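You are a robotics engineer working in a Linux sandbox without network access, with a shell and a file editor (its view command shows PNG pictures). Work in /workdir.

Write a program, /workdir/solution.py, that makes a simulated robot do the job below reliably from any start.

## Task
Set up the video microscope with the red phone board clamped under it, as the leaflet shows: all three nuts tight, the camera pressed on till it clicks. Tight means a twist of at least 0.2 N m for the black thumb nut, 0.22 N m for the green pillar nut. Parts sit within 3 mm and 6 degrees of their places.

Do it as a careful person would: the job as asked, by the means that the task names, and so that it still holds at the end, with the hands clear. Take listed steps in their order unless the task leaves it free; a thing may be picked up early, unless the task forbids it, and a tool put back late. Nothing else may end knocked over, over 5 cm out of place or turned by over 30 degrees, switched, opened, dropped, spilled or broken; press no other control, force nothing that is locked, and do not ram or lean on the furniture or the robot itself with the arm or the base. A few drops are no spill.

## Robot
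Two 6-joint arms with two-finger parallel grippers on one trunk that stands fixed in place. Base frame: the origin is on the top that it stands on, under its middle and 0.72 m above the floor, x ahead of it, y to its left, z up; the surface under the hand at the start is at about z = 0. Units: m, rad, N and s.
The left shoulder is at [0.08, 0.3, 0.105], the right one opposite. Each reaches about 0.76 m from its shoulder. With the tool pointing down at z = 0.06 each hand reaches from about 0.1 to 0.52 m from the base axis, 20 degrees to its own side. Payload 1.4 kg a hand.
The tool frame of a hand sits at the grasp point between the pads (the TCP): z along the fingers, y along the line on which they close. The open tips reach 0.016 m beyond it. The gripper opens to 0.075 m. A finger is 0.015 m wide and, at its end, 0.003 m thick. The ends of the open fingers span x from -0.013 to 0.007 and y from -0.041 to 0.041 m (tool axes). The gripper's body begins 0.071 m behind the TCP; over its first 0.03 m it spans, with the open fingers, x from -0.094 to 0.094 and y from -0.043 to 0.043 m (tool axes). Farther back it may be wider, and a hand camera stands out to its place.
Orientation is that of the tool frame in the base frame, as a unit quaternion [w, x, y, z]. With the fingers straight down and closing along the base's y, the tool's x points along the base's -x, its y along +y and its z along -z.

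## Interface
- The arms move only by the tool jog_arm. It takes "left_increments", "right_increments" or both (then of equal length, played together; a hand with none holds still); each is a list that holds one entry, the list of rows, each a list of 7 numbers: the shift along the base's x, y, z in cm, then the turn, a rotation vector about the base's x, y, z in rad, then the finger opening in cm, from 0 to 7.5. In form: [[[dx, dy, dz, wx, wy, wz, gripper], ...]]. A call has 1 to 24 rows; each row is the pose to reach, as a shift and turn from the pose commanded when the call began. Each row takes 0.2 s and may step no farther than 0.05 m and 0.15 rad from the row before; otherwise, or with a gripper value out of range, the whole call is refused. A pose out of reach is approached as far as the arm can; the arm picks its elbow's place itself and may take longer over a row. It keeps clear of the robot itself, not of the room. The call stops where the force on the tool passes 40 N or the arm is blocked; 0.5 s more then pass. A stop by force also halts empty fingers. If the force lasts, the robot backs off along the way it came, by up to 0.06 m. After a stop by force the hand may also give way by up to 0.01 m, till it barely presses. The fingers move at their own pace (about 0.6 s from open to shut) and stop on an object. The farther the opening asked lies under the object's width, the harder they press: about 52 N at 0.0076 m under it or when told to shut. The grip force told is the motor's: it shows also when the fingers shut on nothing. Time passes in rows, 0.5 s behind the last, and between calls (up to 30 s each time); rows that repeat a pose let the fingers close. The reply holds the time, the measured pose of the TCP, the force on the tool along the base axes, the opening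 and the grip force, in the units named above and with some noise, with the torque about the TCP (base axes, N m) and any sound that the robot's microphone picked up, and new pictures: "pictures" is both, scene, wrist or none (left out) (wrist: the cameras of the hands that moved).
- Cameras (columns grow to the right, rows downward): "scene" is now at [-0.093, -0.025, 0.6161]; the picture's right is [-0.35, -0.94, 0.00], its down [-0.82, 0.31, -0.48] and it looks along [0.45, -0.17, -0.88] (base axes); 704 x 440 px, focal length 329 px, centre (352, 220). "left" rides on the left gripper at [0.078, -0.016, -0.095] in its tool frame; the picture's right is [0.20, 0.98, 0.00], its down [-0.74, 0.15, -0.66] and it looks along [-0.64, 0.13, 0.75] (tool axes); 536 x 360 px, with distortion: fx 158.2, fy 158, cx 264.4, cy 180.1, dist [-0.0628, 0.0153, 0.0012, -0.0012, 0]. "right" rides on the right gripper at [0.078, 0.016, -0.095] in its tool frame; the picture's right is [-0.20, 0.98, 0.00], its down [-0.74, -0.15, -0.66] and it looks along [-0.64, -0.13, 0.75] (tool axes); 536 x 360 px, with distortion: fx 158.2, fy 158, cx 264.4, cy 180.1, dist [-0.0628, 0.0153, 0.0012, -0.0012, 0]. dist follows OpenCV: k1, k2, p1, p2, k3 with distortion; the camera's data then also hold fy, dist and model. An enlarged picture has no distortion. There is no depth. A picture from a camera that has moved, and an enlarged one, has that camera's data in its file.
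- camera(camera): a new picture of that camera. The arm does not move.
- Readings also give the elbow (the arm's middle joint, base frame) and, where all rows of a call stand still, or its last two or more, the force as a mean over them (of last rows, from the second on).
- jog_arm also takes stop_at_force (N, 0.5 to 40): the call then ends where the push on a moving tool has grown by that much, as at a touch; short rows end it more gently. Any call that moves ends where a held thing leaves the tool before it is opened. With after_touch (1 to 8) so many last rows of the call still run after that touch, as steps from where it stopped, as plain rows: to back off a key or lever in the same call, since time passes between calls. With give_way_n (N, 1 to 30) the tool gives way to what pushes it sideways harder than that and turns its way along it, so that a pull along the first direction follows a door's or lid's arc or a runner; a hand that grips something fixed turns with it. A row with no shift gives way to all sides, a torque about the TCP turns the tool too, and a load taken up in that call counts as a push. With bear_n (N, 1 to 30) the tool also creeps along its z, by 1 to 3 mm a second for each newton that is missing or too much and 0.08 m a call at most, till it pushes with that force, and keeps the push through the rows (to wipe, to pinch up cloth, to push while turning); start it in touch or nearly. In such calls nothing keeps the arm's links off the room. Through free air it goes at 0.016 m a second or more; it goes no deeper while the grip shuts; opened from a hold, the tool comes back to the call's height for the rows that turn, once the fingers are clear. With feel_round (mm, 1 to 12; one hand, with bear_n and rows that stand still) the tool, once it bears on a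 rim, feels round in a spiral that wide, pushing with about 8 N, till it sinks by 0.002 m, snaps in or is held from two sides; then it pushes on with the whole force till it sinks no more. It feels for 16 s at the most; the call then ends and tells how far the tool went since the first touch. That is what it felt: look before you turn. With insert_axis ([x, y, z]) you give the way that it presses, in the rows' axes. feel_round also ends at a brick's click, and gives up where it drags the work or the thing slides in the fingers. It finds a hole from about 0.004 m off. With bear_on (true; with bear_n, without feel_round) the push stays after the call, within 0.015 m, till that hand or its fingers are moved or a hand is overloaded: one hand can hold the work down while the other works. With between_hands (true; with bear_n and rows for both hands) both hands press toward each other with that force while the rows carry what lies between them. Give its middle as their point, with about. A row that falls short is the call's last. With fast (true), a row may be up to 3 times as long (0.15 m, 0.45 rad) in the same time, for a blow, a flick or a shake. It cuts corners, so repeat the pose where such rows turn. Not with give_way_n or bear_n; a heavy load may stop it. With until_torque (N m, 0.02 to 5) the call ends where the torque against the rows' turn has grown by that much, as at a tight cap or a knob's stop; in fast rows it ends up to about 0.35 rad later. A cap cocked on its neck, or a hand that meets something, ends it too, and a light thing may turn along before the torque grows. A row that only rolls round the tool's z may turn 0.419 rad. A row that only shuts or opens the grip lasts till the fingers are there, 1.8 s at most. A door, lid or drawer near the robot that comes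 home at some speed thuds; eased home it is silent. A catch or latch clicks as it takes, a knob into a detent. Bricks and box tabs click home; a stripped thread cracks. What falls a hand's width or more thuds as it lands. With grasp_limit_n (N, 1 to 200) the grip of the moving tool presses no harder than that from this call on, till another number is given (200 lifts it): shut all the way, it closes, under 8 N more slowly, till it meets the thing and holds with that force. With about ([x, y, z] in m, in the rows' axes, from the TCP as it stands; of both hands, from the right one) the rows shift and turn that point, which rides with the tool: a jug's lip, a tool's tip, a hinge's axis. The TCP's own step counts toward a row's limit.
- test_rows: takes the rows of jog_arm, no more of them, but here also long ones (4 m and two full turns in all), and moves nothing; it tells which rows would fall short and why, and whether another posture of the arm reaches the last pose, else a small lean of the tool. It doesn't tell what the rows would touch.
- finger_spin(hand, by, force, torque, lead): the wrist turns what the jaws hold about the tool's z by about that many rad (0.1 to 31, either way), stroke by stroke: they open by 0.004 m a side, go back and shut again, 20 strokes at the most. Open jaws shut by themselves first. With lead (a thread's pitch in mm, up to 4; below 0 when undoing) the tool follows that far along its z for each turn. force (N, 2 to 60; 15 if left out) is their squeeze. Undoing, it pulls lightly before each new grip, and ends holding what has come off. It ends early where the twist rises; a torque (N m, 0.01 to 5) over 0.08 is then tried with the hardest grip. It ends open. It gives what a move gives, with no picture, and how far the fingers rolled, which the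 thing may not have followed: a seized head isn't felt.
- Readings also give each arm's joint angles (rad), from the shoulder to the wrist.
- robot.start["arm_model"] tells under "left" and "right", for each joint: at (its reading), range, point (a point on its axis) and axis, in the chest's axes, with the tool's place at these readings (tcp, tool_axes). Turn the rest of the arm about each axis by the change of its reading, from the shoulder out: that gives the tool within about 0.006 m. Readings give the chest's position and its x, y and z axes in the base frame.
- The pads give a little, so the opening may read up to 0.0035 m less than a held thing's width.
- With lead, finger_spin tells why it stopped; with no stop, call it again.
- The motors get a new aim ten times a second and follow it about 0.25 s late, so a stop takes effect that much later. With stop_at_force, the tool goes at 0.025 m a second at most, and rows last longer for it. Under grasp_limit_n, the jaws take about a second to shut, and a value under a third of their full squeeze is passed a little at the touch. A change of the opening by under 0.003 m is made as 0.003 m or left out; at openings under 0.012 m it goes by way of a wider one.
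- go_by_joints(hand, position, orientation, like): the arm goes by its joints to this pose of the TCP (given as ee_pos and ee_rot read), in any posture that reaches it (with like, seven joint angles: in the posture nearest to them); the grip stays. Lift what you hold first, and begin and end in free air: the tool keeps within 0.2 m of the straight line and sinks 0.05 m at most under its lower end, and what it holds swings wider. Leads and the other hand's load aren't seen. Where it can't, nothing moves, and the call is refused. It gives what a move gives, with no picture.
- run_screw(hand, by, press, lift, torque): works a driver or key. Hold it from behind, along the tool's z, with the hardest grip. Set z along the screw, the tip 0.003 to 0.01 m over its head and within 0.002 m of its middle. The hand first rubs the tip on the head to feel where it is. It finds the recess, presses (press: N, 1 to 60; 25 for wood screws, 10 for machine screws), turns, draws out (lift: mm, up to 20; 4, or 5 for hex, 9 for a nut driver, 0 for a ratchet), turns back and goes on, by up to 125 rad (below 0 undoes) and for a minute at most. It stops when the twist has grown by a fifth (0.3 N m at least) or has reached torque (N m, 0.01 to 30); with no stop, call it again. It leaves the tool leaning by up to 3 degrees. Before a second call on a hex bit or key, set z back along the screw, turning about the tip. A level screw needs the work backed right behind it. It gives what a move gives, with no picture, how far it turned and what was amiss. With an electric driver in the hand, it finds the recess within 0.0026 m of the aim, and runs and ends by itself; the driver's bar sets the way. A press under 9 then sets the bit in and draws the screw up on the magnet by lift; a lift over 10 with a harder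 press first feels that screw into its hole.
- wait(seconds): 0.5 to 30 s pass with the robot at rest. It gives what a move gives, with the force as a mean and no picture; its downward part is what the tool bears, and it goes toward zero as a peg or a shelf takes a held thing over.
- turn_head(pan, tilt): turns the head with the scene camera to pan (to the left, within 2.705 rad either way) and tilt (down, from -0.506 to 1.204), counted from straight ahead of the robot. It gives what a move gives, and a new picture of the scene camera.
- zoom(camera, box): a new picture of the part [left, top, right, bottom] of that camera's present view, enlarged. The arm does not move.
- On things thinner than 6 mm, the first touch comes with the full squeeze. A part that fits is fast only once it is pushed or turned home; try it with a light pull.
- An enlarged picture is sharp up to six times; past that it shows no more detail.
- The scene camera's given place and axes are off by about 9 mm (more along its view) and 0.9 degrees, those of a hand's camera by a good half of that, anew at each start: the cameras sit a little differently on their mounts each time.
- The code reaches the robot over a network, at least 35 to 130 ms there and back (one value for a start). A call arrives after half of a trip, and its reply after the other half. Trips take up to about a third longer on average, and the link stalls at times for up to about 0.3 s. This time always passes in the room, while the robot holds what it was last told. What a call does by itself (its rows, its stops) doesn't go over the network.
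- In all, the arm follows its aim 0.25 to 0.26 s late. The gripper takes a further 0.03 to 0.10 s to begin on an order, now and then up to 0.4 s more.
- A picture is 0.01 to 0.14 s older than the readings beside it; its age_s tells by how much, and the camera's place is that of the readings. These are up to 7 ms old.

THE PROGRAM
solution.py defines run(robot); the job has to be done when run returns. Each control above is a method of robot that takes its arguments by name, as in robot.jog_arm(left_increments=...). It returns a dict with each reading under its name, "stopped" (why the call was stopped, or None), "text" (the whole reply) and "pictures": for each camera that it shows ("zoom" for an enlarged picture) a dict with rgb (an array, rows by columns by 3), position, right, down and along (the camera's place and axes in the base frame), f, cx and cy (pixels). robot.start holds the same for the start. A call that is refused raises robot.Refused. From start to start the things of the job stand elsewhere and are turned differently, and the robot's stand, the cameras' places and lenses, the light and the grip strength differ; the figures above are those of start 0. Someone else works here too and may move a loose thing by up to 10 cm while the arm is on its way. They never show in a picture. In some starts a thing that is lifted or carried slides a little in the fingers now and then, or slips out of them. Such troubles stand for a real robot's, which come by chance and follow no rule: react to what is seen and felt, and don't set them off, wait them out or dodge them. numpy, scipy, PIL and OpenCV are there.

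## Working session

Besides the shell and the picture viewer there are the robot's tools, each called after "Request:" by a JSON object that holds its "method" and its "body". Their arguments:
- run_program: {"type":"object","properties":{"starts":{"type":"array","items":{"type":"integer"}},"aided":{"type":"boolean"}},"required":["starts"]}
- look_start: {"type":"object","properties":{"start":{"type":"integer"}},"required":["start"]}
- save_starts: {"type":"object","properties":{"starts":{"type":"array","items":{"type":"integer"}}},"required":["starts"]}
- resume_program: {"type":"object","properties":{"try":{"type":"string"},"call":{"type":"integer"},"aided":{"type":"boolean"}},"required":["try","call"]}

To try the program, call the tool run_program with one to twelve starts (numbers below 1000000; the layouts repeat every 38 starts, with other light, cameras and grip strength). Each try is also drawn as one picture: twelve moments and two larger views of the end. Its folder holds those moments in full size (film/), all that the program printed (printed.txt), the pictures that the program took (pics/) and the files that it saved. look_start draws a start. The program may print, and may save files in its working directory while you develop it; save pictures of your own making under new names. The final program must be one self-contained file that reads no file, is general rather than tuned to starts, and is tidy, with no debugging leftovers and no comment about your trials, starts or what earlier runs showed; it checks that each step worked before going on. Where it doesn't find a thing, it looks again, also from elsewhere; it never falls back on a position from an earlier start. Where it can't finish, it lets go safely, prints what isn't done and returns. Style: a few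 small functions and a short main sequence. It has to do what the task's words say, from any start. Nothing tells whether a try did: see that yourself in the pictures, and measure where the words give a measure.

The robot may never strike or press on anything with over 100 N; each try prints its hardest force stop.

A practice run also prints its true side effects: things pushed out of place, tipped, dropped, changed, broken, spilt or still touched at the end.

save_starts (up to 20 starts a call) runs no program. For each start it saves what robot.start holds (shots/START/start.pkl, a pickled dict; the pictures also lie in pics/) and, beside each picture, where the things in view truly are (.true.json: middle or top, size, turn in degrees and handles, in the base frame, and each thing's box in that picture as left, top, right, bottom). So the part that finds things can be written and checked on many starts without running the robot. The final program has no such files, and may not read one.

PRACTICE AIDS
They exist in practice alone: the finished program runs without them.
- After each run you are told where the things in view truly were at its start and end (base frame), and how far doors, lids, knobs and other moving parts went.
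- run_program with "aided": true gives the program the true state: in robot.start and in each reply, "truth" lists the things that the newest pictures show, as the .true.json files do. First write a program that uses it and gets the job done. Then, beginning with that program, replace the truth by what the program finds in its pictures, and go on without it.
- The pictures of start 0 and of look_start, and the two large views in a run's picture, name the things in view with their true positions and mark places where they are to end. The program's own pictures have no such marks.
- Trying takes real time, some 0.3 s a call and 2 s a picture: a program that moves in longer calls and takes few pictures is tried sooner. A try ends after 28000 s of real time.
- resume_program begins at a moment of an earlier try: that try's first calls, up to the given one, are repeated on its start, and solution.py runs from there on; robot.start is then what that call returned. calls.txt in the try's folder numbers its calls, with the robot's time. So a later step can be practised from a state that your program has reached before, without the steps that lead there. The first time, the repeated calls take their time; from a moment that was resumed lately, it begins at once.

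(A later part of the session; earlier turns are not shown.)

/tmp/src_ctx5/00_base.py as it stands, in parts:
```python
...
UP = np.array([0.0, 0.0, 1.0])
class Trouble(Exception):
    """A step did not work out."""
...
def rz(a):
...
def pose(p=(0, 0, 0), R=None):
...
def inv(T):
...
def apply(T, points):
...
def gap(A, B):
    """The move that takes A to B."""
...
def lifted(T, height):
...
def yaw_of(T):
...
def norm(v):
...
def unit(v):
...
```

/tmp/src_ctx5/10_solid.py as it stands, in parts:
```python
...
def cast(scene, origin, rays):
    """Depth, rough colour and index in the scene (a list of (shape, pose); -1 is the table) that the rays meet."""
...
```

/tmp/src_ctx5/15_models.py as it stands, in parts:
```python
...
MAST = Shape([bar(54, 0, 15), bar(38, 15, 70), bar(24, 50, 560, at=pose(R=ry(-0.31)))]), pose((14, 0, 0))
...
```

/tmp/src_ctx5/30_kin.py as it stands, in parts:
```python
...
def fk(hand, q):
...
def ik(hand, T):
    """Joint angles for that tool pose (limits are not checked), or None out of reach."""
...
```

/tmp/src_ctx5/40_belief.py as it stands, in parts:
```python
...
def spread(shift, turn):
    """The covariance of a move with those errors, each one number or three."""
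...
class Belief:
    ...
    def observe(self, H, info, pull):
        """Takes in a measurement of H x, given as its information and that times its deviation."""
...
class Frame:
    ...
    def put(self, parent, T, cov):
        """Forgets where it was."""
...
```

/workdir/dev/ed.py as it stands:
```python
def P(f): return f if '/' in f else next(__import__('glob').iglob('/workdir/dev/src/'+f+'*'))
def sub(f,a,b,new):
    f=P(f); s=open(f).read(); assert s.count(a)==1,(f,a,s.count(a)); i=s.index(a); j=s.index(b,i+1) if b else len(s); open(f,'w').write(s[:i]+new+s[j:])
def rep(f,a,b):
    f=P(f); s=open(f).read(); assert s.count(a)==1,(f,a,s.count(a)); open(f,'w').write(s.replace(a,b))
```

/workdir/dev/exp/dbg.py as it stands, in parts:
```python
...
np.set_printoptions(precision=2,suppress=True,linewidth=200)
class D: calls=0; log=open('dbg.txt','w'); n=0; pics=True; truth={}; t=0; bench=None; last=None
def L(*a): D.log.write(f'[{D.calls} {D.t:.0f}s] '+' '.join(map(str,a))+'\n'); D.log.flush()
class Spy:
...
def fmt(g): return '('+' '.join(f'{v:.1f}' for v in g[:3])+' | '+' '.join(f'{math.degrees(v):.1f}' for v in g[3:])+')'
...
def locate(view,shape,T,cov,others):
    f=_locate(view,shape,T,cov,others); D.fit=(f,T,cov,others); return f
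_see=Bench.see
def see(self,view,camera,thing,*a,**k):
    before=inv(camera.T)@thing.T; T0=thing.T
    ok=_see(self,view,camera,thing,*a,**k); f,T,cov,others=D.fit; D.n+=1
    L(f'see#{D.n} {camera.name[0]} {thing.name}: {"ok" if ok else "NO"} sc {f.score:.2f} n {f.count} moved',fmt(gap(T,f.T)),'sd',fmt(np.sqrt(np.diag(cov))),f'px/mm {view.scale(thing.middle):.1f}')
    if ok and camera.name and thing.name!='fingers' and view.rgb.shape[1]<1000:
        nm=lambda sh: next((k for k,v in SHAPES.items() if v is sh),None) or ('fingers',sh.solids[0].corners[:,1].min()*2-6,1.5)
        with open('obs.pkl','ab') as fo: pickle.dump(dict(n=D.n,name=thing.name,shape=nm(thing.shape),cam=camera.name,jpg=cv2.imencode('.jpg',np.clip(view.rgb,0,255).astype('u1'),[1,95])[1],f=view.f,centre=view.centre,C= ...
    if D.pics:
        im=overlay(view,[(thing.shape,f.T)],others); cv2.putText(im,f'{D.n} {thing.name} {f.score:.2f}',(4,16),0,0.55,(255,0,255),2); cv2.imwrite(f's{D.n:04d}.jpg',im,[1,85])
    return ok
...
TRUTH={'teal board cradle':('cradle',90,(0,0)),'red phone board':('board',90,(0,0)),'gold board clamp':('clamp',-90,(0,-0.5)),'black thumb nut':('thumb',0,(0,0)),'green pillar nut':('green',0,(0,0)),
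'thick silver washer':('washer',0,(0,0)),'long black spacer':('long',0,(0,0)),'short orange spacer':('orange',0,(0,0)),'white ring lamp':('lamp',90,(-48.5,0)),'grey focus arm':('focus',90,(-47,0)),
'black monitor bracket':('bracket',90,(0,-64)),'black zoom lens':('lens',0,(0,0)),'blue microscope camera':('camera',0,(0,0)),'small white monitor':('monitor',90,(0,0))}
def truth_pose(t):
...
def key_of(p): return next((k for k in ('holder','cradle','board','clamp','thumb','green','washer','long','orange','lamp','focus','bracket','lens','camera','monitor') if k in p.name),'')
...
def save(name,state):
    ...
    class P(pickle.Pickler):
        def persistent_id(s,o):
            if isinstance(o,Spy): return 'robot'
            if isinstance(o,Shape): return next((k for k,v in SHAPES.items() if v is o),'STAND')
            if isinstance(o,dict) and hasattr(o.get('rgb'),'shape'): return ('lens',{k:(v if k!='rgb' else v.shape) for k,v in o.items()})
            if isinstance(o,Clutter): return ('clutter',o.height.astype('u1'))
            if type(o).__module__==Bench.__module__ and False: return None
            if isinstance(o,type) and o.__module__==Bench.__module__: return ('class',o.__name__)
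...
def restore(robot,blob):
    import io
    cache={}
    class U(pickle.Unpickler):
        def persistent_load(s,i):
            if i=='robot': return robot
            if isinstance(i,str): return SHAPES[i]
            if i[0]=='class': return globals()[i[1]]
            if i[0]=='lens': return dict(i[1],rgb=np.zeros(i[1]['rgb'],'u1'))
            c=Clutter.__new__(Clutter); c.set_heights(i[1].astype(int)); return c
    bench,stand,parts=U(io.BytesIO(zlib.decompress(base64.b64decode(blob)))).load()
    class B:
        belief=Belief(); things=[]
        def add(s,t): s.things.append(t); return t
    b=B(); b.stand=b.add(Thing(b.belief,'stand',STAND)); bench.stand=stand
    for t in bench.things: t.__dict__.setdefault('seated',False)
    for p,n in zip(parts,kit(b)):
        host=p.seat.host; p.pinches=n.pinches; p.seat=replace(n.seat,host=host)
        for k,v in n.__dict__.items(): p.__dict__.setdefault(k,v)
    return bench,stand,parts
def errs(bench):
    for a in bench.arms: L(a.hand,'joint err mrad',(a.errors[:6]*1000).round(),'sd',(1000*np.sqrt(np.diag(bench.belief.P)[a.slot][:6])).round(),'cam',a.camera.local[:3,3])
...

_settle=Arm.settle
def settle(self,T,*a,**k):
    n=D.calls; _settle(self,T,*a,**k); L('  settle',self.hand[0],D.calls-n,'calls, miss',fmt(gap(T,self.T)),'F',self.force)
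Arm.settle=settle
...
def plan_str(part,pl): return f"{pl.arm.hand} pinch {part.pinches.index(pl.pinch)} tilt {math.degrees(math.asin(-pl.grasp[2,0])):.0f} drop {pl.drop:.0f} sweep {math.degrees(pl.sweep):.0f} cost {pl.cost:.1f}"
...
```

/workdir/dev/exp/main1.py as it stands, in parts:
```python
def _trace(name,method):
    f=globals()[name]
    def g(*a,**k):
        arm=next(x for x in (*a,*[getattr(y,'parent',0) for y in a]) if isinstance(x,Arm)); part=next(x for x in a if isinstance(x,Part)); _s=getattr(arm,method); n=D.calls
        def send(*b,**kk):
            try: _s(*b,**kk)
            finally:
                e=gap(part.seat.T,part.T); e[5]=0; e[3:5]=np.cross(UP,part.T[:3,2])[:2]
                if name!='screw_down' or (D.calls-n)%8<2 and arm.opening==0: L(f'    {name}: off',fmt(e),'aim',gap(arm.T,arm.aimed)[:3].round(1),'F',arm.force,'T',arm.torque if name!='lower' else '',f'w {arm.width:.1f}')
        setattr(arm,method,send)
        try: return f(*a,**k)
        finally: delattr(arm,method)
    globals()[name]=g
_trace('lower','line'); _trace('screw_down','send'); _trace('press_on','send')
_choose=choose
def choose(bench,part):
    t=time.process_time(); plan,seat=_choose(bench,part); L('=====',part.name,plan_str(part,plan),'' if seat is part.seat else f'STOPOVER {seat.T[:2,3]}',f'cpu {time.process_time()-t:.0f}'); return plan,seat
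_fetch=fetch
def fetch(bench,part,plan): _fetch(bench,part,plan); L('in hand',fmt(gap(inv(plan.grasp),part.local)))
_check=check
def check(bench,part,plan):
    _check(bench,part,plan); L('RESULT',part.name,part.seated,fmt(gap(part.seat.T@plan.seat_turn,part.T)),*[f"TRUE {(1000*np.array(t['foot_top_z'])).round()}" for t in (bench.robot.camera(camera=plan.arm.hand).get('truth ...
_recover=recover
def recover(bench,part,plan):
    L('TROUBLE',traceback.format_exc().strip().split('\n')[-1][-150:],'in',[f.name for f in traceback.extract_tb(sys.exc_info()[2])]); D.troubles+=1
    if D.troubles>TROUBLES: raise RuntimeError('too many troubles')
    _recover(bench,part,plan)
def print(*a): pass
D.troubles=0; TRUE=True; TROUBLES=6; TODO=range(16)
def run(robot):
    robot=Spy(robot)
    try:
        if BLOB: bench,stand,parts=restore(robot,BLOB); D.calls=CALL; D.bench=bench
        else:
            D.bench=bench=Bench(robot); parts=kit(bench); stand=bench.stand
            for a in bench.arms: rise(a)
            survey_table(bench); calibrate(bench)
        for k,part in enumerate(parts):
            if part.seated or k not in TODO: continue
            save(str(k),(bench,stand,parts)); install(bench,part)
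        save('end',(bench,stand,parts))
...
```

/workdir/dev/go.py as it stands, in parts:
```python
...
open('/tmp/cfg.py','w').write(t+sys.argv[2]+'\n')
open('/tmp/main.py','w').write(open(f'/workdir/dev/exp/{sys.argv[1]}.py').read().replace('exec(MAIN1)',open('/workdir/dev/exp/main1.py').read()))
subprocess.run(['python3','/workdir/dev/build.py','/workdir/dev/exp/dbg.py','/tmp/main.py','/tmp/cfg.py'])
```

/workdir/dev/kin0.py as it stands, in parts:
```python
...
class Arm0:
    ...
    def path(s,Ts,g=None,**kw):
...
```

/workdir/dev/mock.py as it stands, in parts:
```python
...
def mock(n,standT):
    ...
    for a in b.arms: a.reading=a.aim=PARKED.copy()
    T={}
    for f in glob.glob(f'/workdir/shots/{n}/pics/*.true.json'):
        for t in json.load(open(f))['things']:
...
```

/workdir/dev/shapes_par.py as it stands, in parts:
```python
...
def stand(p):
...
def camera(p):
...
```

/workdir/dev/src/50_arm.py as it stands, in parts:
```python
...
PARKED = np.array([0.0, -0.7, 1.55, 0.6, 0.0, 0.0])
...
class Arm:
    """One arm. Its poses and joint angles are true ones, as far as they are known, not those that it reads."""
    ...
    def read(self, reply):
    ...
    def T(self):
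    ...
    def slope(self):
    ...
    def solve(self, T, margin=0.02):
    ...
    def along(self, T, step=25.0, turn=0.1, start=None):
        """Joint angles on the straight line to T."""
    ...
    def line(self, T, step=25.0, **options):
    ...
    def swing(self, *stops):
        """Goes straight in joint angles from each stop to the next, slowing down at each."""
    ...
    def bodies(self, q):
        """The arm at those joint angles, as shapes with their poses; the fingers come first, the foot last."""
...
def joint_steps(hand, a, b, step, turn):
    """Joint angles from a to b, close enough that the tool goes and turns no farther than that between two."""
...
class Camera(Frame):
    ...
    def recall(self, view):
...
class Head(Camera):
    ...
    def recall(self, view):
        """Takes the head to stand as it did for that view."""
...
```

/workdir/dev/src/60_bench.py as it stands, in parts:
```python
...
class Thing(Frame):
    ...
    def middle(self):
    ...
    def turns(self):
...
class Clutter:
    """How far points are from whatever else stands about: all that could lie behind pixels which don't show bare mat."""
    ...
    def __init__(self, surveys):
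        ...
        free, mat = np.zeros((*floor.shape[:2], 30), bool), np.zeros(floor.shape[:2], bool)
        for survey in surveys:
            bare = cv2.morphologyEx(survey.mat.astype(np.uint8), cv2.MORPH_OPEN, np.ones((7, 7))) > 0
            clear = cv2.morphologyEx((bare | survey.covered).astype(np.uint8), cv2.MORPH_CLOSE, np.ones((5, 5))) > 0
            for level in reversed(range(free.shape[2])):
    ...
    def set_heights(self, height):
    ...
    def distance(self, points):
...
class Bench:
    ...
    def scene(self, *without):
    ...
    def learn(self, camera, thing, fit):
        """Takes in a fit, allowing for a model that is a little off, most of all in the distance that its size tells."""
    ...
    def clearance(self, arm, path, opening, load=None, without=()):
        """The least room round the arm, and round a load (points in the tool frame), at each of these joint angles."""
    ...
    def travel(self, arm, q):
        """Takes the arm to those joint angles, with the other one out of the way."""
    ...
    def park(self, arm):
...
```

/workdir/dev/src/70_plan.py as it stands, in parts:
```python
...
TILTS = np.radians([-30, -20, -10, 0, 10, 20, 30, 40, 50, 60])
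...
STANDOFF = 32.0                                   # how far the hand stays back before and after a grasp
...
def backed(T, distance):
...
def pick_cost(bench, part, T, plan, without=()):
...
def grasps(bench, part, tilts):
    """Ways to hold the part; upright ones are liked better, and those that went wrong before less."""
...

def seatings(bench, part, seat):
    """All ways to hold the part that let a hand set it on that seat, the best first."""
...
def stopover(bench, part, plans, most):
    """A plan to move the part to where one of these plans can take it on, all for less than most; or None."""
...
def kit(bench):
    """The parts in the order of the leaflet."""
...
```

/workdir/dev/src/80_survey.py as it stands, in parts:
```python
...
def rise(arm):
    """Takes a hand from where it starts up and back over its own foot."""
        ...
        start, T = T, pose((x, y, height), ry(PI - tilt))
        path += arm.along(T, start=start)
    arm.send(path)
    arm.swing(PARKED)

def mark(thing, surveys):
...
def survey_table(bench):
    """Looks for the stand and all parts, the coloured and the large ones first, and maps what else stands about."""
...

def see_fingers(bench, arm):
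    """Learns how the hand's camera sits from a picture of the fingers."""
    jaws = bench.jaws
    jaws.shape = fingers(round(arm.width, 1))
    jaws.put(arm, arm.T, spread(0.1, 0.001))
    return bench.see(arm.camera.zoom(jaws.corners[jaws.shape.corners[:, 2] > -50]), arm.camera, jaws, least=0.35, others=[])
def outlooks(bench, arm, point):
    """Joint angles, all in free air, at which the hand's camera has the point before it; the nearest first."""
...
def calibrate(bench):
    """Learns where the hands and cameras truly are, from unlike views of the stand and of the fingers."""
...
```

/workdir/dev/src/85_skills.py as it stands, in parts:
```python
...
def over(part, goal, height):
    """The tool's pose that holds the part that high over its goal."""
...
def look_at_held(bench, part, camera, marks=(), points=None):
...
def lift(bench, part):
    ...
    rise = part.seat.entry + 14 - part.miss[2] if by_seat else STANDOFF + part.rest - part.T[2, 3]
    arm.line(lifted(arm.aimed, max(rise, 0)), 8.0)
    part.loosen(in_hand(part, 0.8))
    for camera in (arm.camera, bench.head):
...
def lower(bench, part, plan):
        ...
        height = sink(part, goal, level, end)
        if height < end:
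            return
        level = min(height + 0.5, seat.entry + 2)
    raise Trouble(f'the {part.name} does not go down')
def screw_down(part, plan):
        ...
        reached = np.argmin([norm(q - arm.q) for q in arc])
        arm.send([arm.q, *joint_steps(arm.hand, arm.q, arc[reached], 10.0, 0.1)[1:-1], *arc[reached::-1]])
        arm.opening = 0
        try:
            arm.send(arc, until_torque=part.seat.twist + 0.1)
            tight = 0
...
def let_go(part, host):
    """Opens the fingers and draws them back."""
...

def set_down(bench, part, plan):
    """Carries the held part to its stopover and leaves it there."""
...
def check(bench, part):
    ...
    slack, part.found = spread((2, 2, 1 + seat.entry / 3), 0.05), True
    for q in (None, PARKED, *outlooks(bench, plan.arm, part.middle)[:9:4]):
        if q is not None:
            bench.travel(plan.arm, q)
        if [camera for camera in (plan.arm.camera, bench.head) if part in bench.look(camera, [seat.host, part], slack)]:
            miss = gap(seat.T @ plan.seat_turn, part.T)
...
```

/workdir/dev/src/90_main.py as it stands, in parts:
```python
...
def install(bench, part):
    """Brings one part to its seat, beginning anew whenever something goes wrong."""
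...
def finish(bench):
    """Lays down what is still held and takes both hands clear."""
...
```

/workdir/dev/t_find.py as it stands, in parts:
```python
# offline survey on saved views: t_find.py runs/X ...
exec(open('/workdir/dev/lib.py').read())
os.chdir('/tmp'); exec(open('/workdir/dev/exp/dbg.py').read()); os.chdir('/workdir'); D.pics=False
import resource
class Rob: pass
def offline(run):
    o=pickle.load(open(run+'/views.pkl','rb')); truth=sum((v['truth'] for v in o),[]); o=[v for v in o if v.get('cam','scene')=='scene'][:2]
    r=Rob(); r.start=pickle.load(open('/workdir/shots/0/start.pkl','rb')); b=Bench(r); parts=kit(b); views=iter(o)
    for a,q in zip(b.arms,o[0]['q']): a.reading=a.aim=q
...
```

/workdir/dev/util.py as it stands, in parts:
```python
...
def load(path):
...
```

```bash
cd /workdir && cat > /tmp/ed1.py <<'EOF'
exec(open('/workdir/dev/ed.py').read())
sub('85',"def set_down(","def check(",'''def touchdown(bench, part, plan):
    """The tool's pose at which the part as it now hangs meets the table at its stopover, level if that can be done."""
    goal = plan.stopover @ plan.seat_turn
    level = pick_cost(bench, part, goal, replace(plan, grasp=inv(part.local)), [part]) < np.inf
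    tool = goal @ (inv(part.local) if level else plan.grasp)
    return lifted(tool, goal[2, 3] - apply(tool @ part.local, part.shape.corners)[:, 2].min())


def set_down(bench, part, plan):
    """Carries the held part to its stopover and leaves it there."""
    arm = plan.arm
    bench.travel(arm, ik(arm.hand, lifted(touchdown(bench, part, plan), STANDOFF)))
    look_at_held(bench, part, arm.camera)
    tool = touchdown(bench, part, plan)
    arm.line(lifted(tool, 6), 8.0)
    arm.line(lifted(tool, -5), 2.5)
    part.rest = plan.stopover[2, 3]
    let_go(part, None)
    part.put(None, pose((*part.T[:2, 3], part.rest), rz(yaw_of(part.T))), spread((2, 2, 0.1), (0.001, 0.001, 0.04)))


def vantages(bench, arm, point):
    """Leaves the hand where it is, then takes it out of the way, then to other places from which it sees the point."""
    yield
    bench.park(arm)
    yield
    for q in outlooks(bench, arm, point)[:9:4]:
        bench.travel(arm, q)
        yield


''')
rep('85',"""    for q in (None, PARKED, *outlooks(bench, plan.arm, part.middle)[:9:4]):
        if q is not None:
            bench.travel(plan.arm, q)
""","""    for _ in vantages(bench, plan.arm, part.middle):
""")
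rep('85',"arm.send([arm.q, *joint_steps(arm.hand, arm.q","arm.send([arm.target, *joint_steps(arm.hand, arm.q")
rep('85',"arm.send(arc, until_torque","arm.send([arm.target, *arc[1:]], until_torque")
rep('85',"    arm.line(lifted(arm.aimed, max(rise, 0)), 8.0)\n","    while rise > 0 and arm.solve(lifted(arm.aimed, rise)) is None:\n        rise -= 2\n    arm.line(lifted(arm.aimed, max(rise, 0)), 8.0)\n")
rep('85',"""        if height < end:
            return
        level""","""        if height < end:
            return arm.line(over(part, goal, end - (2 if plan.drop else 5)), 2.5)
        level""")
rep('80',"        path += arm.along(T, start=start)\n    arm.send(path)\n    arm.swing(PARKED)","        path += arm.along(T, start=start)\n    arm.send(path)\n    arm.swing(PARKED)") 
# ---- debugging aids
f='/workdir/dev/exp/dbg.py'
rep(f,"def see(self,view,camera,thing,*a,**k):\n    before=inv(camera.T)@thing.T; T0=thing.T\n    ok=_see(self,view,camera,thing,*a,**k); f,T,cov,others=D.fit; D.n+=1\n",
"_learn=Bench.learn\ndef learn(self,camera,thing,fit): D.used=fit; return _learn(self,camera,thing,fit)\nBench.learn=learn\ndef see(self,view,camera,thing,*a,**k):\n    D.fits=[]; D.used=None\n    ok=_see(self,view,camera,thing,*a,**k); far=len(D.fits)>1 and D.used is D.fits[1][0]; f,T,cov,others=D.fits[far]; D.n+=1\n    if far: L(f'FAR #{D.n}',camera.name[0],thing.name,f'{D.fits[0][0].score:.2f}/{D.fits[0][0].count} -> {f.score:.2f}/{f.count}',fmt(gap(T,f.T)))\n")
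rep(f,"D.fit=(f,T,cov,others); return f","D.fits.append((f,T,cov,others)); del D.fits[:-2]; return f")
rep(f,"class D: calls=0;","class D: fits=[]; calls=0;")
rep(f,"_settle=Arm.settle","_read=Arm.read\ndef read(s,r):\n    _read(s,r); s.force=np.array(r.get(s.hand+'_mean force',r[s.hand+'_ft_force'])); s.torque=np.array(r[s.hand+'_torque']); s.squeeze=r[s.hand+'_grasp_force']\nArm.read=read\n_settle=Arm.settle")
rep(f,"fmt(gap(T,self.T)),'F',self.force)","fmt(gap(T,self.T)),'F',self.force,'sag',(1000*self.sag).round() if self.sag.any() else '')")
rep(f,"            if isinstance(o,Clutter):","            if isinstance(o,Survey): return ('none',)\n            if isinstance(o,Clutter):")
rep(f,"            if i[0]=='class':","            if i[0]=='none': return None\n            if i[0]=='class':")
rep(f,"    return bench,stand,parts\n","    bench.surveys=[]; keep=bench.clutter; Clutter.__init__=lambda s,_: s.set_heights(keep.height)\n    return bench,stand,parts\n")
rep(f,"host=p.seat.host; p.pinches=n.pinches;","host=p.seat.host; p.pinches=n.pinches; p.plan=None; p.failed=[];")
open('/workdir/dev/exp/main1.py','w').write('''def _trace(name,method):
    f=globals()[name]
    def g(*a,**k):
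        part=next(x for x in a if isinstance(x,Part)); arm=part.parent; _s=getattr(arm,method); n=D.calls
        def send(*b,**kk):
            try: _s(*b,**kk)
            finally:
                e=gap(part.seat.T,part.T); e[5]=0; e[3:5]=np.cross(UP,part.T[:3,2])[:2]
                if name!='screw_down' or arm.opening==0: L(f'    {name}: off',fmt(e),'aim',gap(arm.T,arm.aimed)[:3].round(1),'F',arm.force,'T',arm.torque if name!='sink' else '',f'w {arm.width:.1f}')
        setattr(arm,method,send)
        try: r=f(*a,**k); L('  ',name.upper(),f'{r:.1f}' if r else '',D.calls-n); return r
        finally: delattr(arm,method)
    globals()[name]=g
_trace('sink','line'); _trace('screw_down','send'); _trace('press_on','send')
_choose=choose
def choose(bench,part):
    t=time.process_time(); plan=_choose(bench,part); L('=====',part.name,plan_str(part,plan),'' if plan.stopover is None else f'STOPOVER {plan.stopover[:2,3]}','from',part.T[:3,3].round(),f'cpu {time.process_time()-t:.0f}'); return plan
_lift=lift
def lift(bench,part): _lift(bench,part); L('in hand',fmt(gap(inv(part.plan.grasp),part.local)))
_find_again=find_again
def find_again(bench,thing):
    L('SEARCH',thing.name); n=len(VIEWS); _find_again(bench,thing); L('FOUND',thing.name,thing.T[:3,3].round(),'views',len(VIEWS)-n)
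def truth_of(bench,part,cam):
    return [t for t in (bench.robot.camera(camera=cam).get('truth',[]) if TRUE else []) if TRUTH.get(t['name'],[0])[0]==key_of(part) and norm(1000*np.array(t['centre'])[:2]-part.middle[:2])<25]
_check=check
def check(bench,part):
    _check(bench,part); L('RESULT',part.name,part.seated,fmt(gap(part.seat.T@part.plan.seat_turn,part.T)),*[f"TRUE {(1000*np.array(t['foot_top_z'])).round()}" for t in truth_of(bench,part,part.plan.arm.hand)])
def print(*a):
    L('TROUBLE',*a,'in',[f.name for f in traceback.extract_tb(sys.exc_info()[2]) if f.name not in ('g','install','advance')]); D.troubles+=1
    if D.troubles>TROUBLES: raise RuntimeError('too many troubles')
D.troubles=0; TRUE=True; TROUBLES=12; TODO=range(16)
def run(robot):
    robot=Spy(robot)
    try:
        if BLOB: bench,stand,parts=restore(robot,BLOB); D.calls=CALL; D.bench=bench
        else:
            D.bench=bench=Bench(robot); parts=kit(bench); stand=bench.stand
            for a in bench.arms: rise(a)
            survey_table(bench); L('MISSING',[t.name for t in bench.things if not t.found])
            if not stand.found: find_again(bench,stand)
            calibrate(bench); L('STAND',stand.T[:2,3].round(),round(math.degrees(yaw_of(stand.T))))
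        for k,part in enumerate(parts):
            if part.seated or k not in TODO: continue
            save(str(k),(bench,stand,parts)); install(bench,part)
        save('end',(bench,stand,parts)); finish(bench)
        L('DONE',f'cpu {time.process_time():.0f}',time.strftime('%H:%M:%S'))
    except Exception: L('FAILED',traceback.format_exc()); sys.stdout.write(traceback.format_exc()[-150:])
''')
EOF
python3 /tmp/ed1.py; mkdir -p dev/cache; cat > dev/t_plan.py <<'EOF'
# offline kinematic dry run: t_plan.py N...  (views from runs/035_startN or the newest run of that start; cached in dev/cache)
import sys; ARGS=sys.argv[1:]; __name__='x'
exec(open('/workdir/dev/t_find.py').read())
def state(n):
    f=f'/workdir/dev/cache/{n}.z'
    if not os.path.exists(f):
        b,parts,truth=offline(os.path.dirname(sorted(glob.glob(f'runs/*_start{n}/views.pkl'))[-1])); survey_table(b); del b.head.mosaic
        shift=np.mean([p.T[:3,3]-min((T for k,T in truth if k==key_of(p)),key=lambda T:norm(T[:3,3]-p.T[:3,3]))[:3,3] for p in parts if p.found and any(k==key_of(p) for k,_ in truth)],0)*(1,1,0)
        import json
        for fn in glob.glob(f'/workdir/shots/{n}/pics/*.true.json'): truth+=[truth_pose(t) for t in json.load(open(fn))['things'] if t['name'] in TRUTH]
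        for p in parts:
            c=[T for k,T in truth if k==key_of(p) and not any(q.found and key_of(q)==k and norm(q.T[:3,3]-T[:3,3])<35 for q in parts)]
            if not p.found and c: p.put(None,pose(shift)@c[0],spread(1,0.01)); p.found=p.mapped=True; mark(p,b.surveys)
        b.clutter=Clutter(b.surveys); b.robot=None
        for x in (*b.arms,b.head,*[a.camera for a in b.arms]): x.robot=None
        os.chdir('/tmp'); save('c',(b,b.stand,parts)); os.chdir('/workdir'); os.system(f'mv /tmp/ck_c_0.z {f}')
    r=Rob(); r.start=pickle.load(open('/workdir/shots/0/start.pkl','rb')); init=Clutter.__init__
    b,_,parts=restore(r,base64.b64encode(open(f,'rb').read())); Clutter.__init__=init
    for a in b.arms: a.reading=a.aim=PARKED.copy(); a.errors[:]=0
    return b,parts
def dry():
    global sink,screw_down,press_on,print,choose
    def send(s,path,**k):
        for a,c in zip([s.target]+list(path),path):
            g=gap(fk(s.hand,a),fk(s.hand,c))
            if norm(g[:3])>50 or norm(g[3:])>0.15: OUT.append(f'!ROW({norm(g[:3]):.0f},{norm(g[3:]):.2f})')
        if len(path): s.reading=s.aim=path[-1]-s.offset
        D.rows+=len(path)+3; s.width=s.opening or s.width; s.clicked=True
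    def grip(s,o,*a): s.opening=o; s.width=o or D.part.plan.pinch.width-1.5
    Arm.send,Arm.grip,Arm.settle=send,grip,_settle; Bench.look=lambda s,c,things,*a:things
    def sink(part,goal,level,end): part.parent.line(over(part,goal,end-1)); return end-1
    def screw_down(part,plan): part.loose=False
    def print(*a): OUT.append('!'+str(a[0])[:60])
    _c=choose
    def choose(b,p):
        D.part=p; pl=_c(b,p); OUT.append(f"{key_of(p)[:4]} {pl.arm.hand[0]}{p.pinches.index(pl.pinch)} t{math.degrees(math.asin(-pl.grasp[2,0])):.0f}"+(f' d{pl.drop:.0f}' if pl.drop else '')+(f' s{math.degrees(pl.sweep):.0f}' if pl.sweep else '')+(f' c{pl.cost:.1f}' if pl.cost>1.5 else '')+(' VIA' if pl.stopover is not None else '')); return pl
    def check(b,p): p.put(p.seat.host,p.seat.T@p.plan.seat_turn,spread(.3,.003)); p.seated=p.found=True
    globals()['check']=check
if ARGS:
    S=[(n,state(n)) for n in ARGS]; dry(); import builtins
    for n,(b,parts) in S:
        OUT=[]; t0=time.time(); D.rows=0
        for p in parts:
            try:
                if not p.found: OUT.append(key_of(p)+' unknown'); raise Trouble('')
                install(b,p)
            except Trouble: p.put(p.seat.host,p.seat.T,spread(.3,.003)); p.seated=p.found=True; [setattr(a,'held',None) for a in b.arms]
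        out=[o for k,o in enumerate(OUT) if o not in OUT[max(k-2,0):k]]
        builtins.print(n,b.stand.T[:2,3].round(),f'{math.degrees(yaw_of(b.stand.T)):.0f}deg {time.time()-t0:.0f}s rows {D.rows}:',', '.join(out),flush=True)
EOF
export OMP_NUM_THREADS=1; (timeout 570 python3 dev/t_plan.py 1 2 > /tmp/a.txt 2>&1 & timeout 570 python3 dev/t_plan.py 5 7 > /tmp/b.txt 2>&1; wait); cat /tmp/a.txt /tmp/b.txt
```

```text
1 [ 271. -388.] -1deg 25s rows 2020: !no hand can take the teal cradle as it lies; trying again, !no hand can take the red phone board as it lies; trying agai, clam r0 t10, clam r0 t0, thum r0 t0 s75, thum l0 t40 VIA, long r0 t60 d24 c1.6, lamp r0 t20 d60 c1.5, oran r0 t20 d36, focu r0 t30, !no hand can reach the place of the monitor bracket; trying a, wash r0 t40 c1.9, gree r0 t30 s90, lens r0 t40, came r0 t40, moni r0 t0 VIA, moni r2 t50
2 [ 282. -127.] 1deg 110s rows 2104: crad l0 t20, !no hand can take the red phone board as it lies; trying agai, clam r0 t0, clam r0 t10, thum r0 t30 s120, !no hand can take the right thumb nut as it lies; trying agai, long r0 t60 d24 c1.6, lamp r3 t30 c1.7, oran l0 t50 c1.9, focu r0 t30, brac r0 t-30 c2.4, wash r0 t40, gree r0 t40 s105 c1.5, lens r0 t50, came r0 t40, moni l5 t40 VIA, moni l1 t60, !there is no clear way for the arm; trying again, moni l1 t60 c1.7, moni l1 t60 c2.3, moni l1 t60 c2.9
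5 [ 178. -179.] 0deg 46s rows 2458: crad r0 t0, boar l0 t30, clam r0 t30, clam l0 t30 c1.7, thum r0 t0 s75, !no hand can take the right thumb nut as it lies; trying agai, long l0 t60 d24 c1.6, lamp r0 t30 d48 c1.7, oran r0 t20 d36 c1.8, focu r0 t30, brac r0 t0 VIA, brac l0 t50 c1.7, wash l0 t40, gree r0 t30 s90 c1.5, lens r0 t40, came r0 t40, moni l1 t60
7 [ 279. -181.] 0deg 27s rows 2011: crad r0 t0, boar l0 t30, clam l1 t30, clam r0 t0, thum l0 t30 s120, thum r0 t0 s75, long r0 t40 d72 c1.9, lamp r0 t20 d60 c1.6, oran r0 t20 d36, focu r0 t40, !no hand can take the monitor bracket as it lies; trying agai, wash r0 t-30 c2.2, gree r0 t40 s105, lens r0 t40, came r0 t40, !no hand can reach the place of the monitor; trying again
```

```bash
cd /workdir && cat > /tmp/ed1.py <<'EOF'
exec(open('/workdir/dev/ed.py').read())
rep('60',"        for survey in surveys:\n            bare =","        for survey in surveys:\n            survey.camera.recall(survey.view)\n            bare =")
rep('80',"            see_fingers(bench, arm)\n\n\ndef in_sight","            see_fingers(bench, arm)\n    bench.clutter = Clutter(bench.surveys)\n\n\ndef in_sight")
f='/workdir/dev/t_plan.py'
sub(f,"        shift=np.mean(","        import json","""        for p in parts:
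            c=[T for k,T in truth if k==key_of(p)]
            if p.found and c:
                T=min(c,key=lambda T:norm(T[:3,3]-p.T[:3,3])); b.belief.observe(p.slope()[:2],np.eye(2)/2,(T[:2,3]-p.T[:2,3])/2)
        shift=np.zeros(3)
""")
EOF
python3 /tmp/ed1.py; rm dev/cache/*; export OMP_NUM_THREADS=1; (python3 dev/t_plan.py 1 2 3 4 9 > /tmp/a.txt 2>&1 & python3 dev/t_plan.py 5 6 7 8 10 > /tmp/b.txt 2>&1; wait); cat /tmp/a.txt /tmp/b.txt
```

```text
Still running in the background as job /tmp/bash_jobs.1000/66766051ece2 (pid 30659).
```

```bash
cat /tmp/a.txt /tmp/b.txt | cut -c1-700
```

```text
1 [ 276. -384.] -0deg 31s rows 2024: !no hand can take the teal cradle as it lies; trying again, !no hand can take the red phone board as it lies; trying agai, clam r0 t10, clam r0 t0, thum r0 t0 s75, thum l0 t40 VIA, long r0 t60 d24 c1.6, lamp r0 t20 d60 c1.5, oran r0 t20 d36, focu r0 t30, !no hand can reach the place of the monitor bracket; trying a, wash r0 t40 c1.9, gree r0 t30 s90, lens r0 t40, came r0 t40, moni r0 t0 VIA, moni r2 t50
2 [ 279. -135.] -0deg 123s rows 2086: crad l0 t20, !no hand can take the red phone board as it lies; trying agai, clam r0 t0, clam r0 t10, thum r0 t30 s120, !no hand can take the right thumb nut as it lies; trying agai, long r0 t60 d24 c1.6, lamp r3 t30 c1.7, oran l0 t50 c1.9, focu r0 t30, brac r0 t-30 c2.4, wash r0 t40, gree r0 t50 s105 c1.6, lens r0 t50, came r0 t40, moni l5 t40 c1.7 VIA, moni l1 t60
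3 [276. -85.] 0deg 47s rows 2330: crad r0 t10, boar l0 t30, clam l1 t-20 c1.9, clam r0 t-10, thum l0 t30 s120, !no hand can take the right thumb nut as it lies; trying agai, long r0 t60 d24 c1.8, lamp r4 t20 d12 c2.0, oran l0 t40 d24, focu r0 t0 VIA, focu r0 t40, brac r0 t-30 c2.3, !no hand can take the washer as it lies; trying again, gree r0 t40 s105 c2.1, lens r0 t40, came r0 t20, moni r2 t40 VIA, moni l0 t60
4 [ 278. -136.] 0deg 61s rows 2236: crad l0 t20, !no hand can take the red phone board as it lies; trying agai, clam r0 t30, clam l0 t30, thum l0 t30 s120, thum l0 t30 s75, long l0 t60 d24 c1.8, lamp r0 t20 d60 c1.7, !no hand can take the orange spacer as it lies; trying again, focu r0 t40, brac r0 t0 VIA, brac r0 t-30 c2.6, wash r0 t30, gree r0 t30 s90, lens r0 t20, came r0 t20, moni r3 t40 VIA, moni l1 t60, !there is no clear way for the arm; trying again, moni l1 t60 c1.8
9 [279. -85.] -0deg 48s rows 2117: crad l0 t20, !no hand can take the red phone board as it lies; trying agai, clam r0 t0, clam l1 t-10, thum l0 t30 s120, thum r0 t30 s120, long r0 t60 d24 c1.8, lamp r0 t30 d48 c1.8, !no hand can take the orange spacer as it lies; trying again, focu r0 t30, brac r0 t0 VIA, brac l0 t40, !no hand can take the washer as it lies; trying again, gree l0 t50 s105, lens r0 t40, came r0 t20, moni l0 t60
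5 [ 176. -184.] -0deg 55s rows 2707: crad r0 t0, boar l0 t30, clam r0 t30, clam l0 t30 c1.7, thum r0 t0 s75, thum r0 t40 VIA, thum r0 t10 s60, long l0 t60 d24 c1.6, lamp r0 t30 d48 c1.7, oran r0 t20 d36 c2.0, focu r0 t30, brac r0 t0 VIA, brac l0 t50 c1.7, wash l0 t40, gree r0 t30 s90 c1.5, lens r0 t30, came r0 t40, moni l1 t60
6 [276. -86.] 0deg 73s rows 2273: crad r0 t10, boar r0 t30, clam l1 t30, !no hand can take the right gold clamp as it lies; trying aga, thum l0 t0 s75, !no hand can take the right thumb nut as it lies; trying agai, long l0 t60 d24 c1.8, lamp r0 t30 d48 c1.7, oran l0 t40 d24, focu r0 t0 VIA, focu r0 t40, brac r0 t-30 c2.4, wash l0 t40, gree r0 t30 s90, lens r0 t40, came r0 t20, moni r5 t40 VIA, moni l0 t60
7 [ 277. -184.] -0deg 31s rows 2002: crad r0 t0, boar l0 t30, clam l1 t30, clam r0 t0, thum l0 t30 s120, thum r0 t0 s75, long r0 t40 d72 c1.9, lamp r0 t20 d60 c1.6, oran r0 t20 d36, focu r0 t40, !no hand can take the monitor bracket as it lies; trying agai, wash r0 t-30 c2.5, gree r0 t40 s105, lens r0 t40, came r0 t40, !no hand can reach the place of the monitor; trying again
8 [276. -85.] -0deg 73s rows 1859: crad r0 t10 c1.5, boar l0 t30, clam r0 t0, !no hand can take the right gold clamp as it lies; trying aga, thum r0 t0 s75, thum l0 t30 s90, long l0 t60 d24 c1.7, lamp r0 t30 d48 c1.7, oran r0 t40 d24, focu r0 t40, brac r0 t30, !no hand can take the washer as it lies; trying again, !no hand can take the green nut as it lies; trying again, lens r0 t40, came r0 t20, moni l0 t60
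10 [276. -85.] 0deg 33s rows 2092: crad l0 t10, !no hand can take the red phone board as it lies; trying agai, clam l0 t0, clam l1 t20 VIA, clam r0 t0, thum r0 t0 s75, thum l0 t30 s90, long r0 t60 d24 c1.7, lamp r4 t30 c1.7, oran l0 t40 d24, focu r0 t20 VIA, focu r0 t40, brac r0 t-30 c2.4, wash r0 t40 c1.5, gree r0 t50 s105 c1.6, lens l0 t40, !no hand can take the blue camera as it lies; trying again, !no hand can take the monitor as it lies; trying again
```

```bash
cd /workdir && cat > dev/t_why.py <<'EOF'
# why can't part K of start N be taken: t_why.py N:K ...
import sys; A=sys.argv[1:]; sys.argv=['x']
exec(open('/workdir/dev/t_plan.py').read())
from collections import Counter
def blame(b,arm,path,opening,without=()):
    balls=np.array([arm.balls(q,opening) for q in path]); r=balls[...,3]+np.minimum(.3*balls[...,3],5); P=balls[...,:3].reshape(-1,3); r=r.ravel()
    o={'table':P[:,2]+6-r,'clutter':b.clutter.distance(P)+6-r,'foot':arm.bodies(PARKED)[-1][0].distance(apply(inv(arm.bodies(PARKED)[-1][1]),P))-r-6,'mast':MAST[0].distance(apply(inv(MAST[1]),P))-r-6}
    for t in b.things:
        if t.found and t not in without: o[key_of(t) or t.name]=np.minimum(o.get(key_of(t),99),t.shape.distance(apply(inv(t.T),P))-r)
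    k=min(o,key=lambda k:o[k].min()); return k,o[k].min(),'ball%d'%(o[k].argmin()%balls.shape[1]),o[k].argmin()//balls.shape[1]
def top(b,p,R=170):
    c=p.middle; g=np.stack(np.meshgrid(np.linspace(R,-R,340),np.linspace(R,-R,340),indexing='ij'),-1)+c[:2]; P=np.c_[g.reshape(-1,2),np.zeros(340*340)]
    eye=np.r_[c[:2],20000]; _,col,own=cast(b.scene()+[a.bodies(PARKED)[-1] for a in b.arms]+[MAST],eye,unit(P-eye)); h=b.clutter.height[tuple(np.round((P-Clutter.CORNER)/10).astype(int)[:,:2].T)]
    col[h>0]=0.5*col[h>0]+0.5*np.c_[np.minimum(100+h*19,255),0*h,0*h][h>0]; im=col.reshape(340,340,3)[:,:,::-1].astype('u1').copy(); return im
ims=[]
for a in A:
    n,k=a.split(':'); b,parts=state(n); p=parts[int(k)]
    for q in parts[:int(k)]: q.put(q.seat.host,q.seat.T,spread(.3,.003)); q.seated=q.found=True
    res=[]; 
    for pl in grasps(b,p,TILTS):
        for turn in p.turns():
            tool=p.T@turn@pl.grasp; poses=[tool,backed(tool,16),backed(tool,32),lifted(tool,32)]; path=[pl.arm.solve(T) for T in poses]
            if any(q is None for q in path): continue
            path=[ik(pl.arm.hand,lifted(T,2.)) for T in poses]
            res.append((b.clearance(pl.arm,path,pl.pinch.width+13).min(),plan_str(p,pl)[:24],blame(b,pl.arm,path,pl.pinch.width+13)))
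    res.sort(key=lambda r:-r[0]); print(a,p.name,p.T[:2,3].round(),round(math.degrees(yaw_of(p.T))),'reachable',len(res),'seatings',sorted({plan_str(p,pl)[:24].replace(' pinch ','').replace(' tilt ','/').split()[0] for pl in seatings(b,p,p.seat)})[:14])
    for r in res[:2]: print('    %.1f'%r[0],r[1],r[2][0],'%.1f'%r[2][1],*r[2][2:])
    im=top(b,p); cv2.putText(im,a,(4,16),0,0.6,(255,255,255),2); ims.append(im)
while len(ims)%4: ims.append(ims[0]*0)
cv2.imwrite('m.png',np.vstack([np.hstack(ims[k:k+4]) for k in range(0,len(ims),4)]))
EOF
python3 dev/t_why.py 1:0 1:1 2:1 2:5 3:5 3:11 4:8 9:8 9:11 6:3 6:5 7:10 8:3 8:12 10:14 10:15
```

```text
1:0 teal cradle [ 452. -402.] 94 reachable 7 seatings ['right0/-10', 'right0/-20', 'right0/-30', 'right0/0', 'right0/10', 'right0/20']
    -8.2 right pinch 0 tilt 20 dr stand -8.2 ball104 3
    -22.4 right pinch 0 tilt 30 dr stand -22.4 ball103 2
1:1 red phone board [ 318. -166.] -20 reachable 13 seatings ['right0/-30', 'right0/30', 'right0/40', 'right0/50']
    6.1 left pinch 0 tilt 40 dro board 6.1 ball17 0
    6.1 left pinch 0 tilt 30 dro board 6.1 ball17 0
2:1 red phone board [341.  79.] 2 reachable 16 seatings ['left0/30', 'left0/40', 'left0/50', 'right0/-30', 'right0/30', 'right0/40', 'right0/50']
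    6.1 left pinch 0 tilt 40 dro board 6.1 ball17 0
    6.1 left pinch 0 tilt 50 dro board 6.1 ball17 0
2:5 right thumb nut [590. 129.] -84 reachable 39 seatings ['left0/30', 'left0/40', 'left0/50', 'left0/60', 'right0/-10', 'right0/-20', 'right0/-30', 'right0/0', 'right0/10', 'right0/20', 'right0/30', 'right0/40', 'right0/50', 'right0/60']
    -6.5 left pinch 0 tilt 30 dro monitor -6.5 ball90 0
    -6.7 left pinch 0 tilt 30 dro monitor -6.7 ball58 2
3:5 right thumb nut [592. -90.] -1 reachable 38 seatings ['left0/20', 'left0/30', 'left0/40', 'left0/50', 'left0/60', 'right0/-10', 'right0/-20', 'right0/-30', 'right0/0', 'right0/10', 'right0/20', 'right0/30', 'right0/40', 'right0/50']
    -3.9 right pinch 0 tilt 30 dr clutter -3.9 ball99 1
    -5.3 right pinch 0 tilt 30 dr clutter -5.3 ball95 0
3:11 washer [ 128. -246.] -1 reachable 155 seatings ['left0/40', 'left0/50', 'left0/60', 'right0/-30', 'right0/30', 'right0/40', 'right0/50', 'right0/60']
    -2.3 left pinch 0 tilt 40 dro stand 4.1 ball104 0
    -2.6 left pinch 0 tilt 50 dro table 1.7 ball104 0
4:8 orange spacer [638. -31.] 63 reachable 4 seatings ['left0/50', 'left0/60', 'right0/-30', 'right0/20', 'right0/30', 'right0/40', 'right0/50', 'right0/60']
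    -22.6 right pinch 0 tilt 50 dr clutter -22.6 ball103 1
    -25.4 left pinch 0 tilt 60 dro monitor -25.4 ball104 1
9:8 orange spacer [590.  29.] 42 reachable 6 seatings ['left0/40', 'left0/50', 'left0/60', 'right0/-30', 'right0/30', 'right0/40', 'right0/50', 'right0/60']
    -15.6 right pinch 0 tilt 50 dr stand -15.6 ball3 0
    -17.3 right pinch 0 tilt 40 dr stand -17.3 ball2 0
9:11 washer [ 367. -251.] 7 reachable 154 seatings ['left0/40', 'left0/50', 'left0/60', 'right0/-30', 'right0/30', 'right0/40', 'right0/50', 'right0/60']
    5.1 right pinch 0 tilt -10 d bracket 5.1 ball107 2
    4.9 right pinch 0 tilt -10 d bracket 4.9 ball107 2
6:3 right gold clamp [666.  79.] -152 reachable 3 seatings ['left0/20', 'left0/30', 'left1/-10', 'left1/-20', 'left1/-30', 'left1/30', 'left1/40', 'left1/50', 'left1/60', 'right0/-10', 'right0/-20', 'right0/-30', 'right0/0', 'right0/10']
    -21.5 left pinch 1 tilt 60 dro table -21.5 ball105 0
    -22.5 left pinch 0 tilt 60 dro table -22.5 ball104 0
6:5 right thumb nut [585. 113.] -118 reachable 41 seatings ['left0/20', 'left0/30', 'left0/40', 'left0/50', 'left0/60', 'right0/-10', 'right0/-20', 'right0/-30', 'right0/0', 'right0/10', 'right0/20', 'right0/30', 'right0/40', 'right0/50']
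    -3.3 left pinch 0 tilt 40 dro monitor -3.3 ball72 0
    -3.5 left pinch 0 tilt 50 dro monitor -3.5 ball71 0
7:10 monitor bracket [ 110. -431.] 73 reachable 24 seatings ['left0/60']
    5.9 right pinch 1 tilt 10 dr bracket 5.9 ball32 0
    5.9 right pinch 1 tilt -20 d bracket 5.9 ball33 0
8:3 right gold clamp [611. 158.] 80 reachable 4 seatings ['left0/20', 'left0/30', 'left1/-10', 'left1/-20', 'left1/-30', 'left1/30', 'left1/40', 'left1/50', 'left1/60', 'right0/-10', 'right0/-20', 'right0/-30', 'right0/0', 'right0/10']
    2.4 left pinch 0 tilt 30 dro monitor 2.4 ball107 0
    -6.8 left pinch 0 tilt 40 dro monitor -6.8 ball73 2
8:12 green nut [ 421. -146.] 5 reachable 155 seatings ['left0/40', 'left0/50', 'left0/60', 'right0/20', 'right0/30', 'right0/40', 'right0/50', 'right0/60']
    3.2 right pinch 0 tilt -30 d stand 3.2 ball105 0
    2.1 right pinch 0 tilt 10 dr bracket 2.1 ball90 2
10:14 blue camera [601. -25.] 0 reachable 32 seatings ['left0/30', 'left0/40', 'left0/50', 'left0/60', 'right0/-30', 'right0/20', 'right0/30', 'right0/40', 'right0/50', 'right0/60']
    -1.2 right pinch 0 tilt 40 dr green -1.2 ball3 0
    -4.1 right pinch 0 tilt 40 dr clutter -4.1 ball103 0
10:15 monitor [563.  80.] -12 reachable 7 seatings ['left0/60', 'left1/60', 'left3/60', 'left4/50', 'left4/60', 'right4/-30', 'right4/40', 'right4/50', 'right4/60']
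    5.5 right pinch 2 tilt 50 dr clutter 5.5 ball103 2
    4.0 right pinch 2 tilt 60 dr clutter 4.0 ball103 1
```

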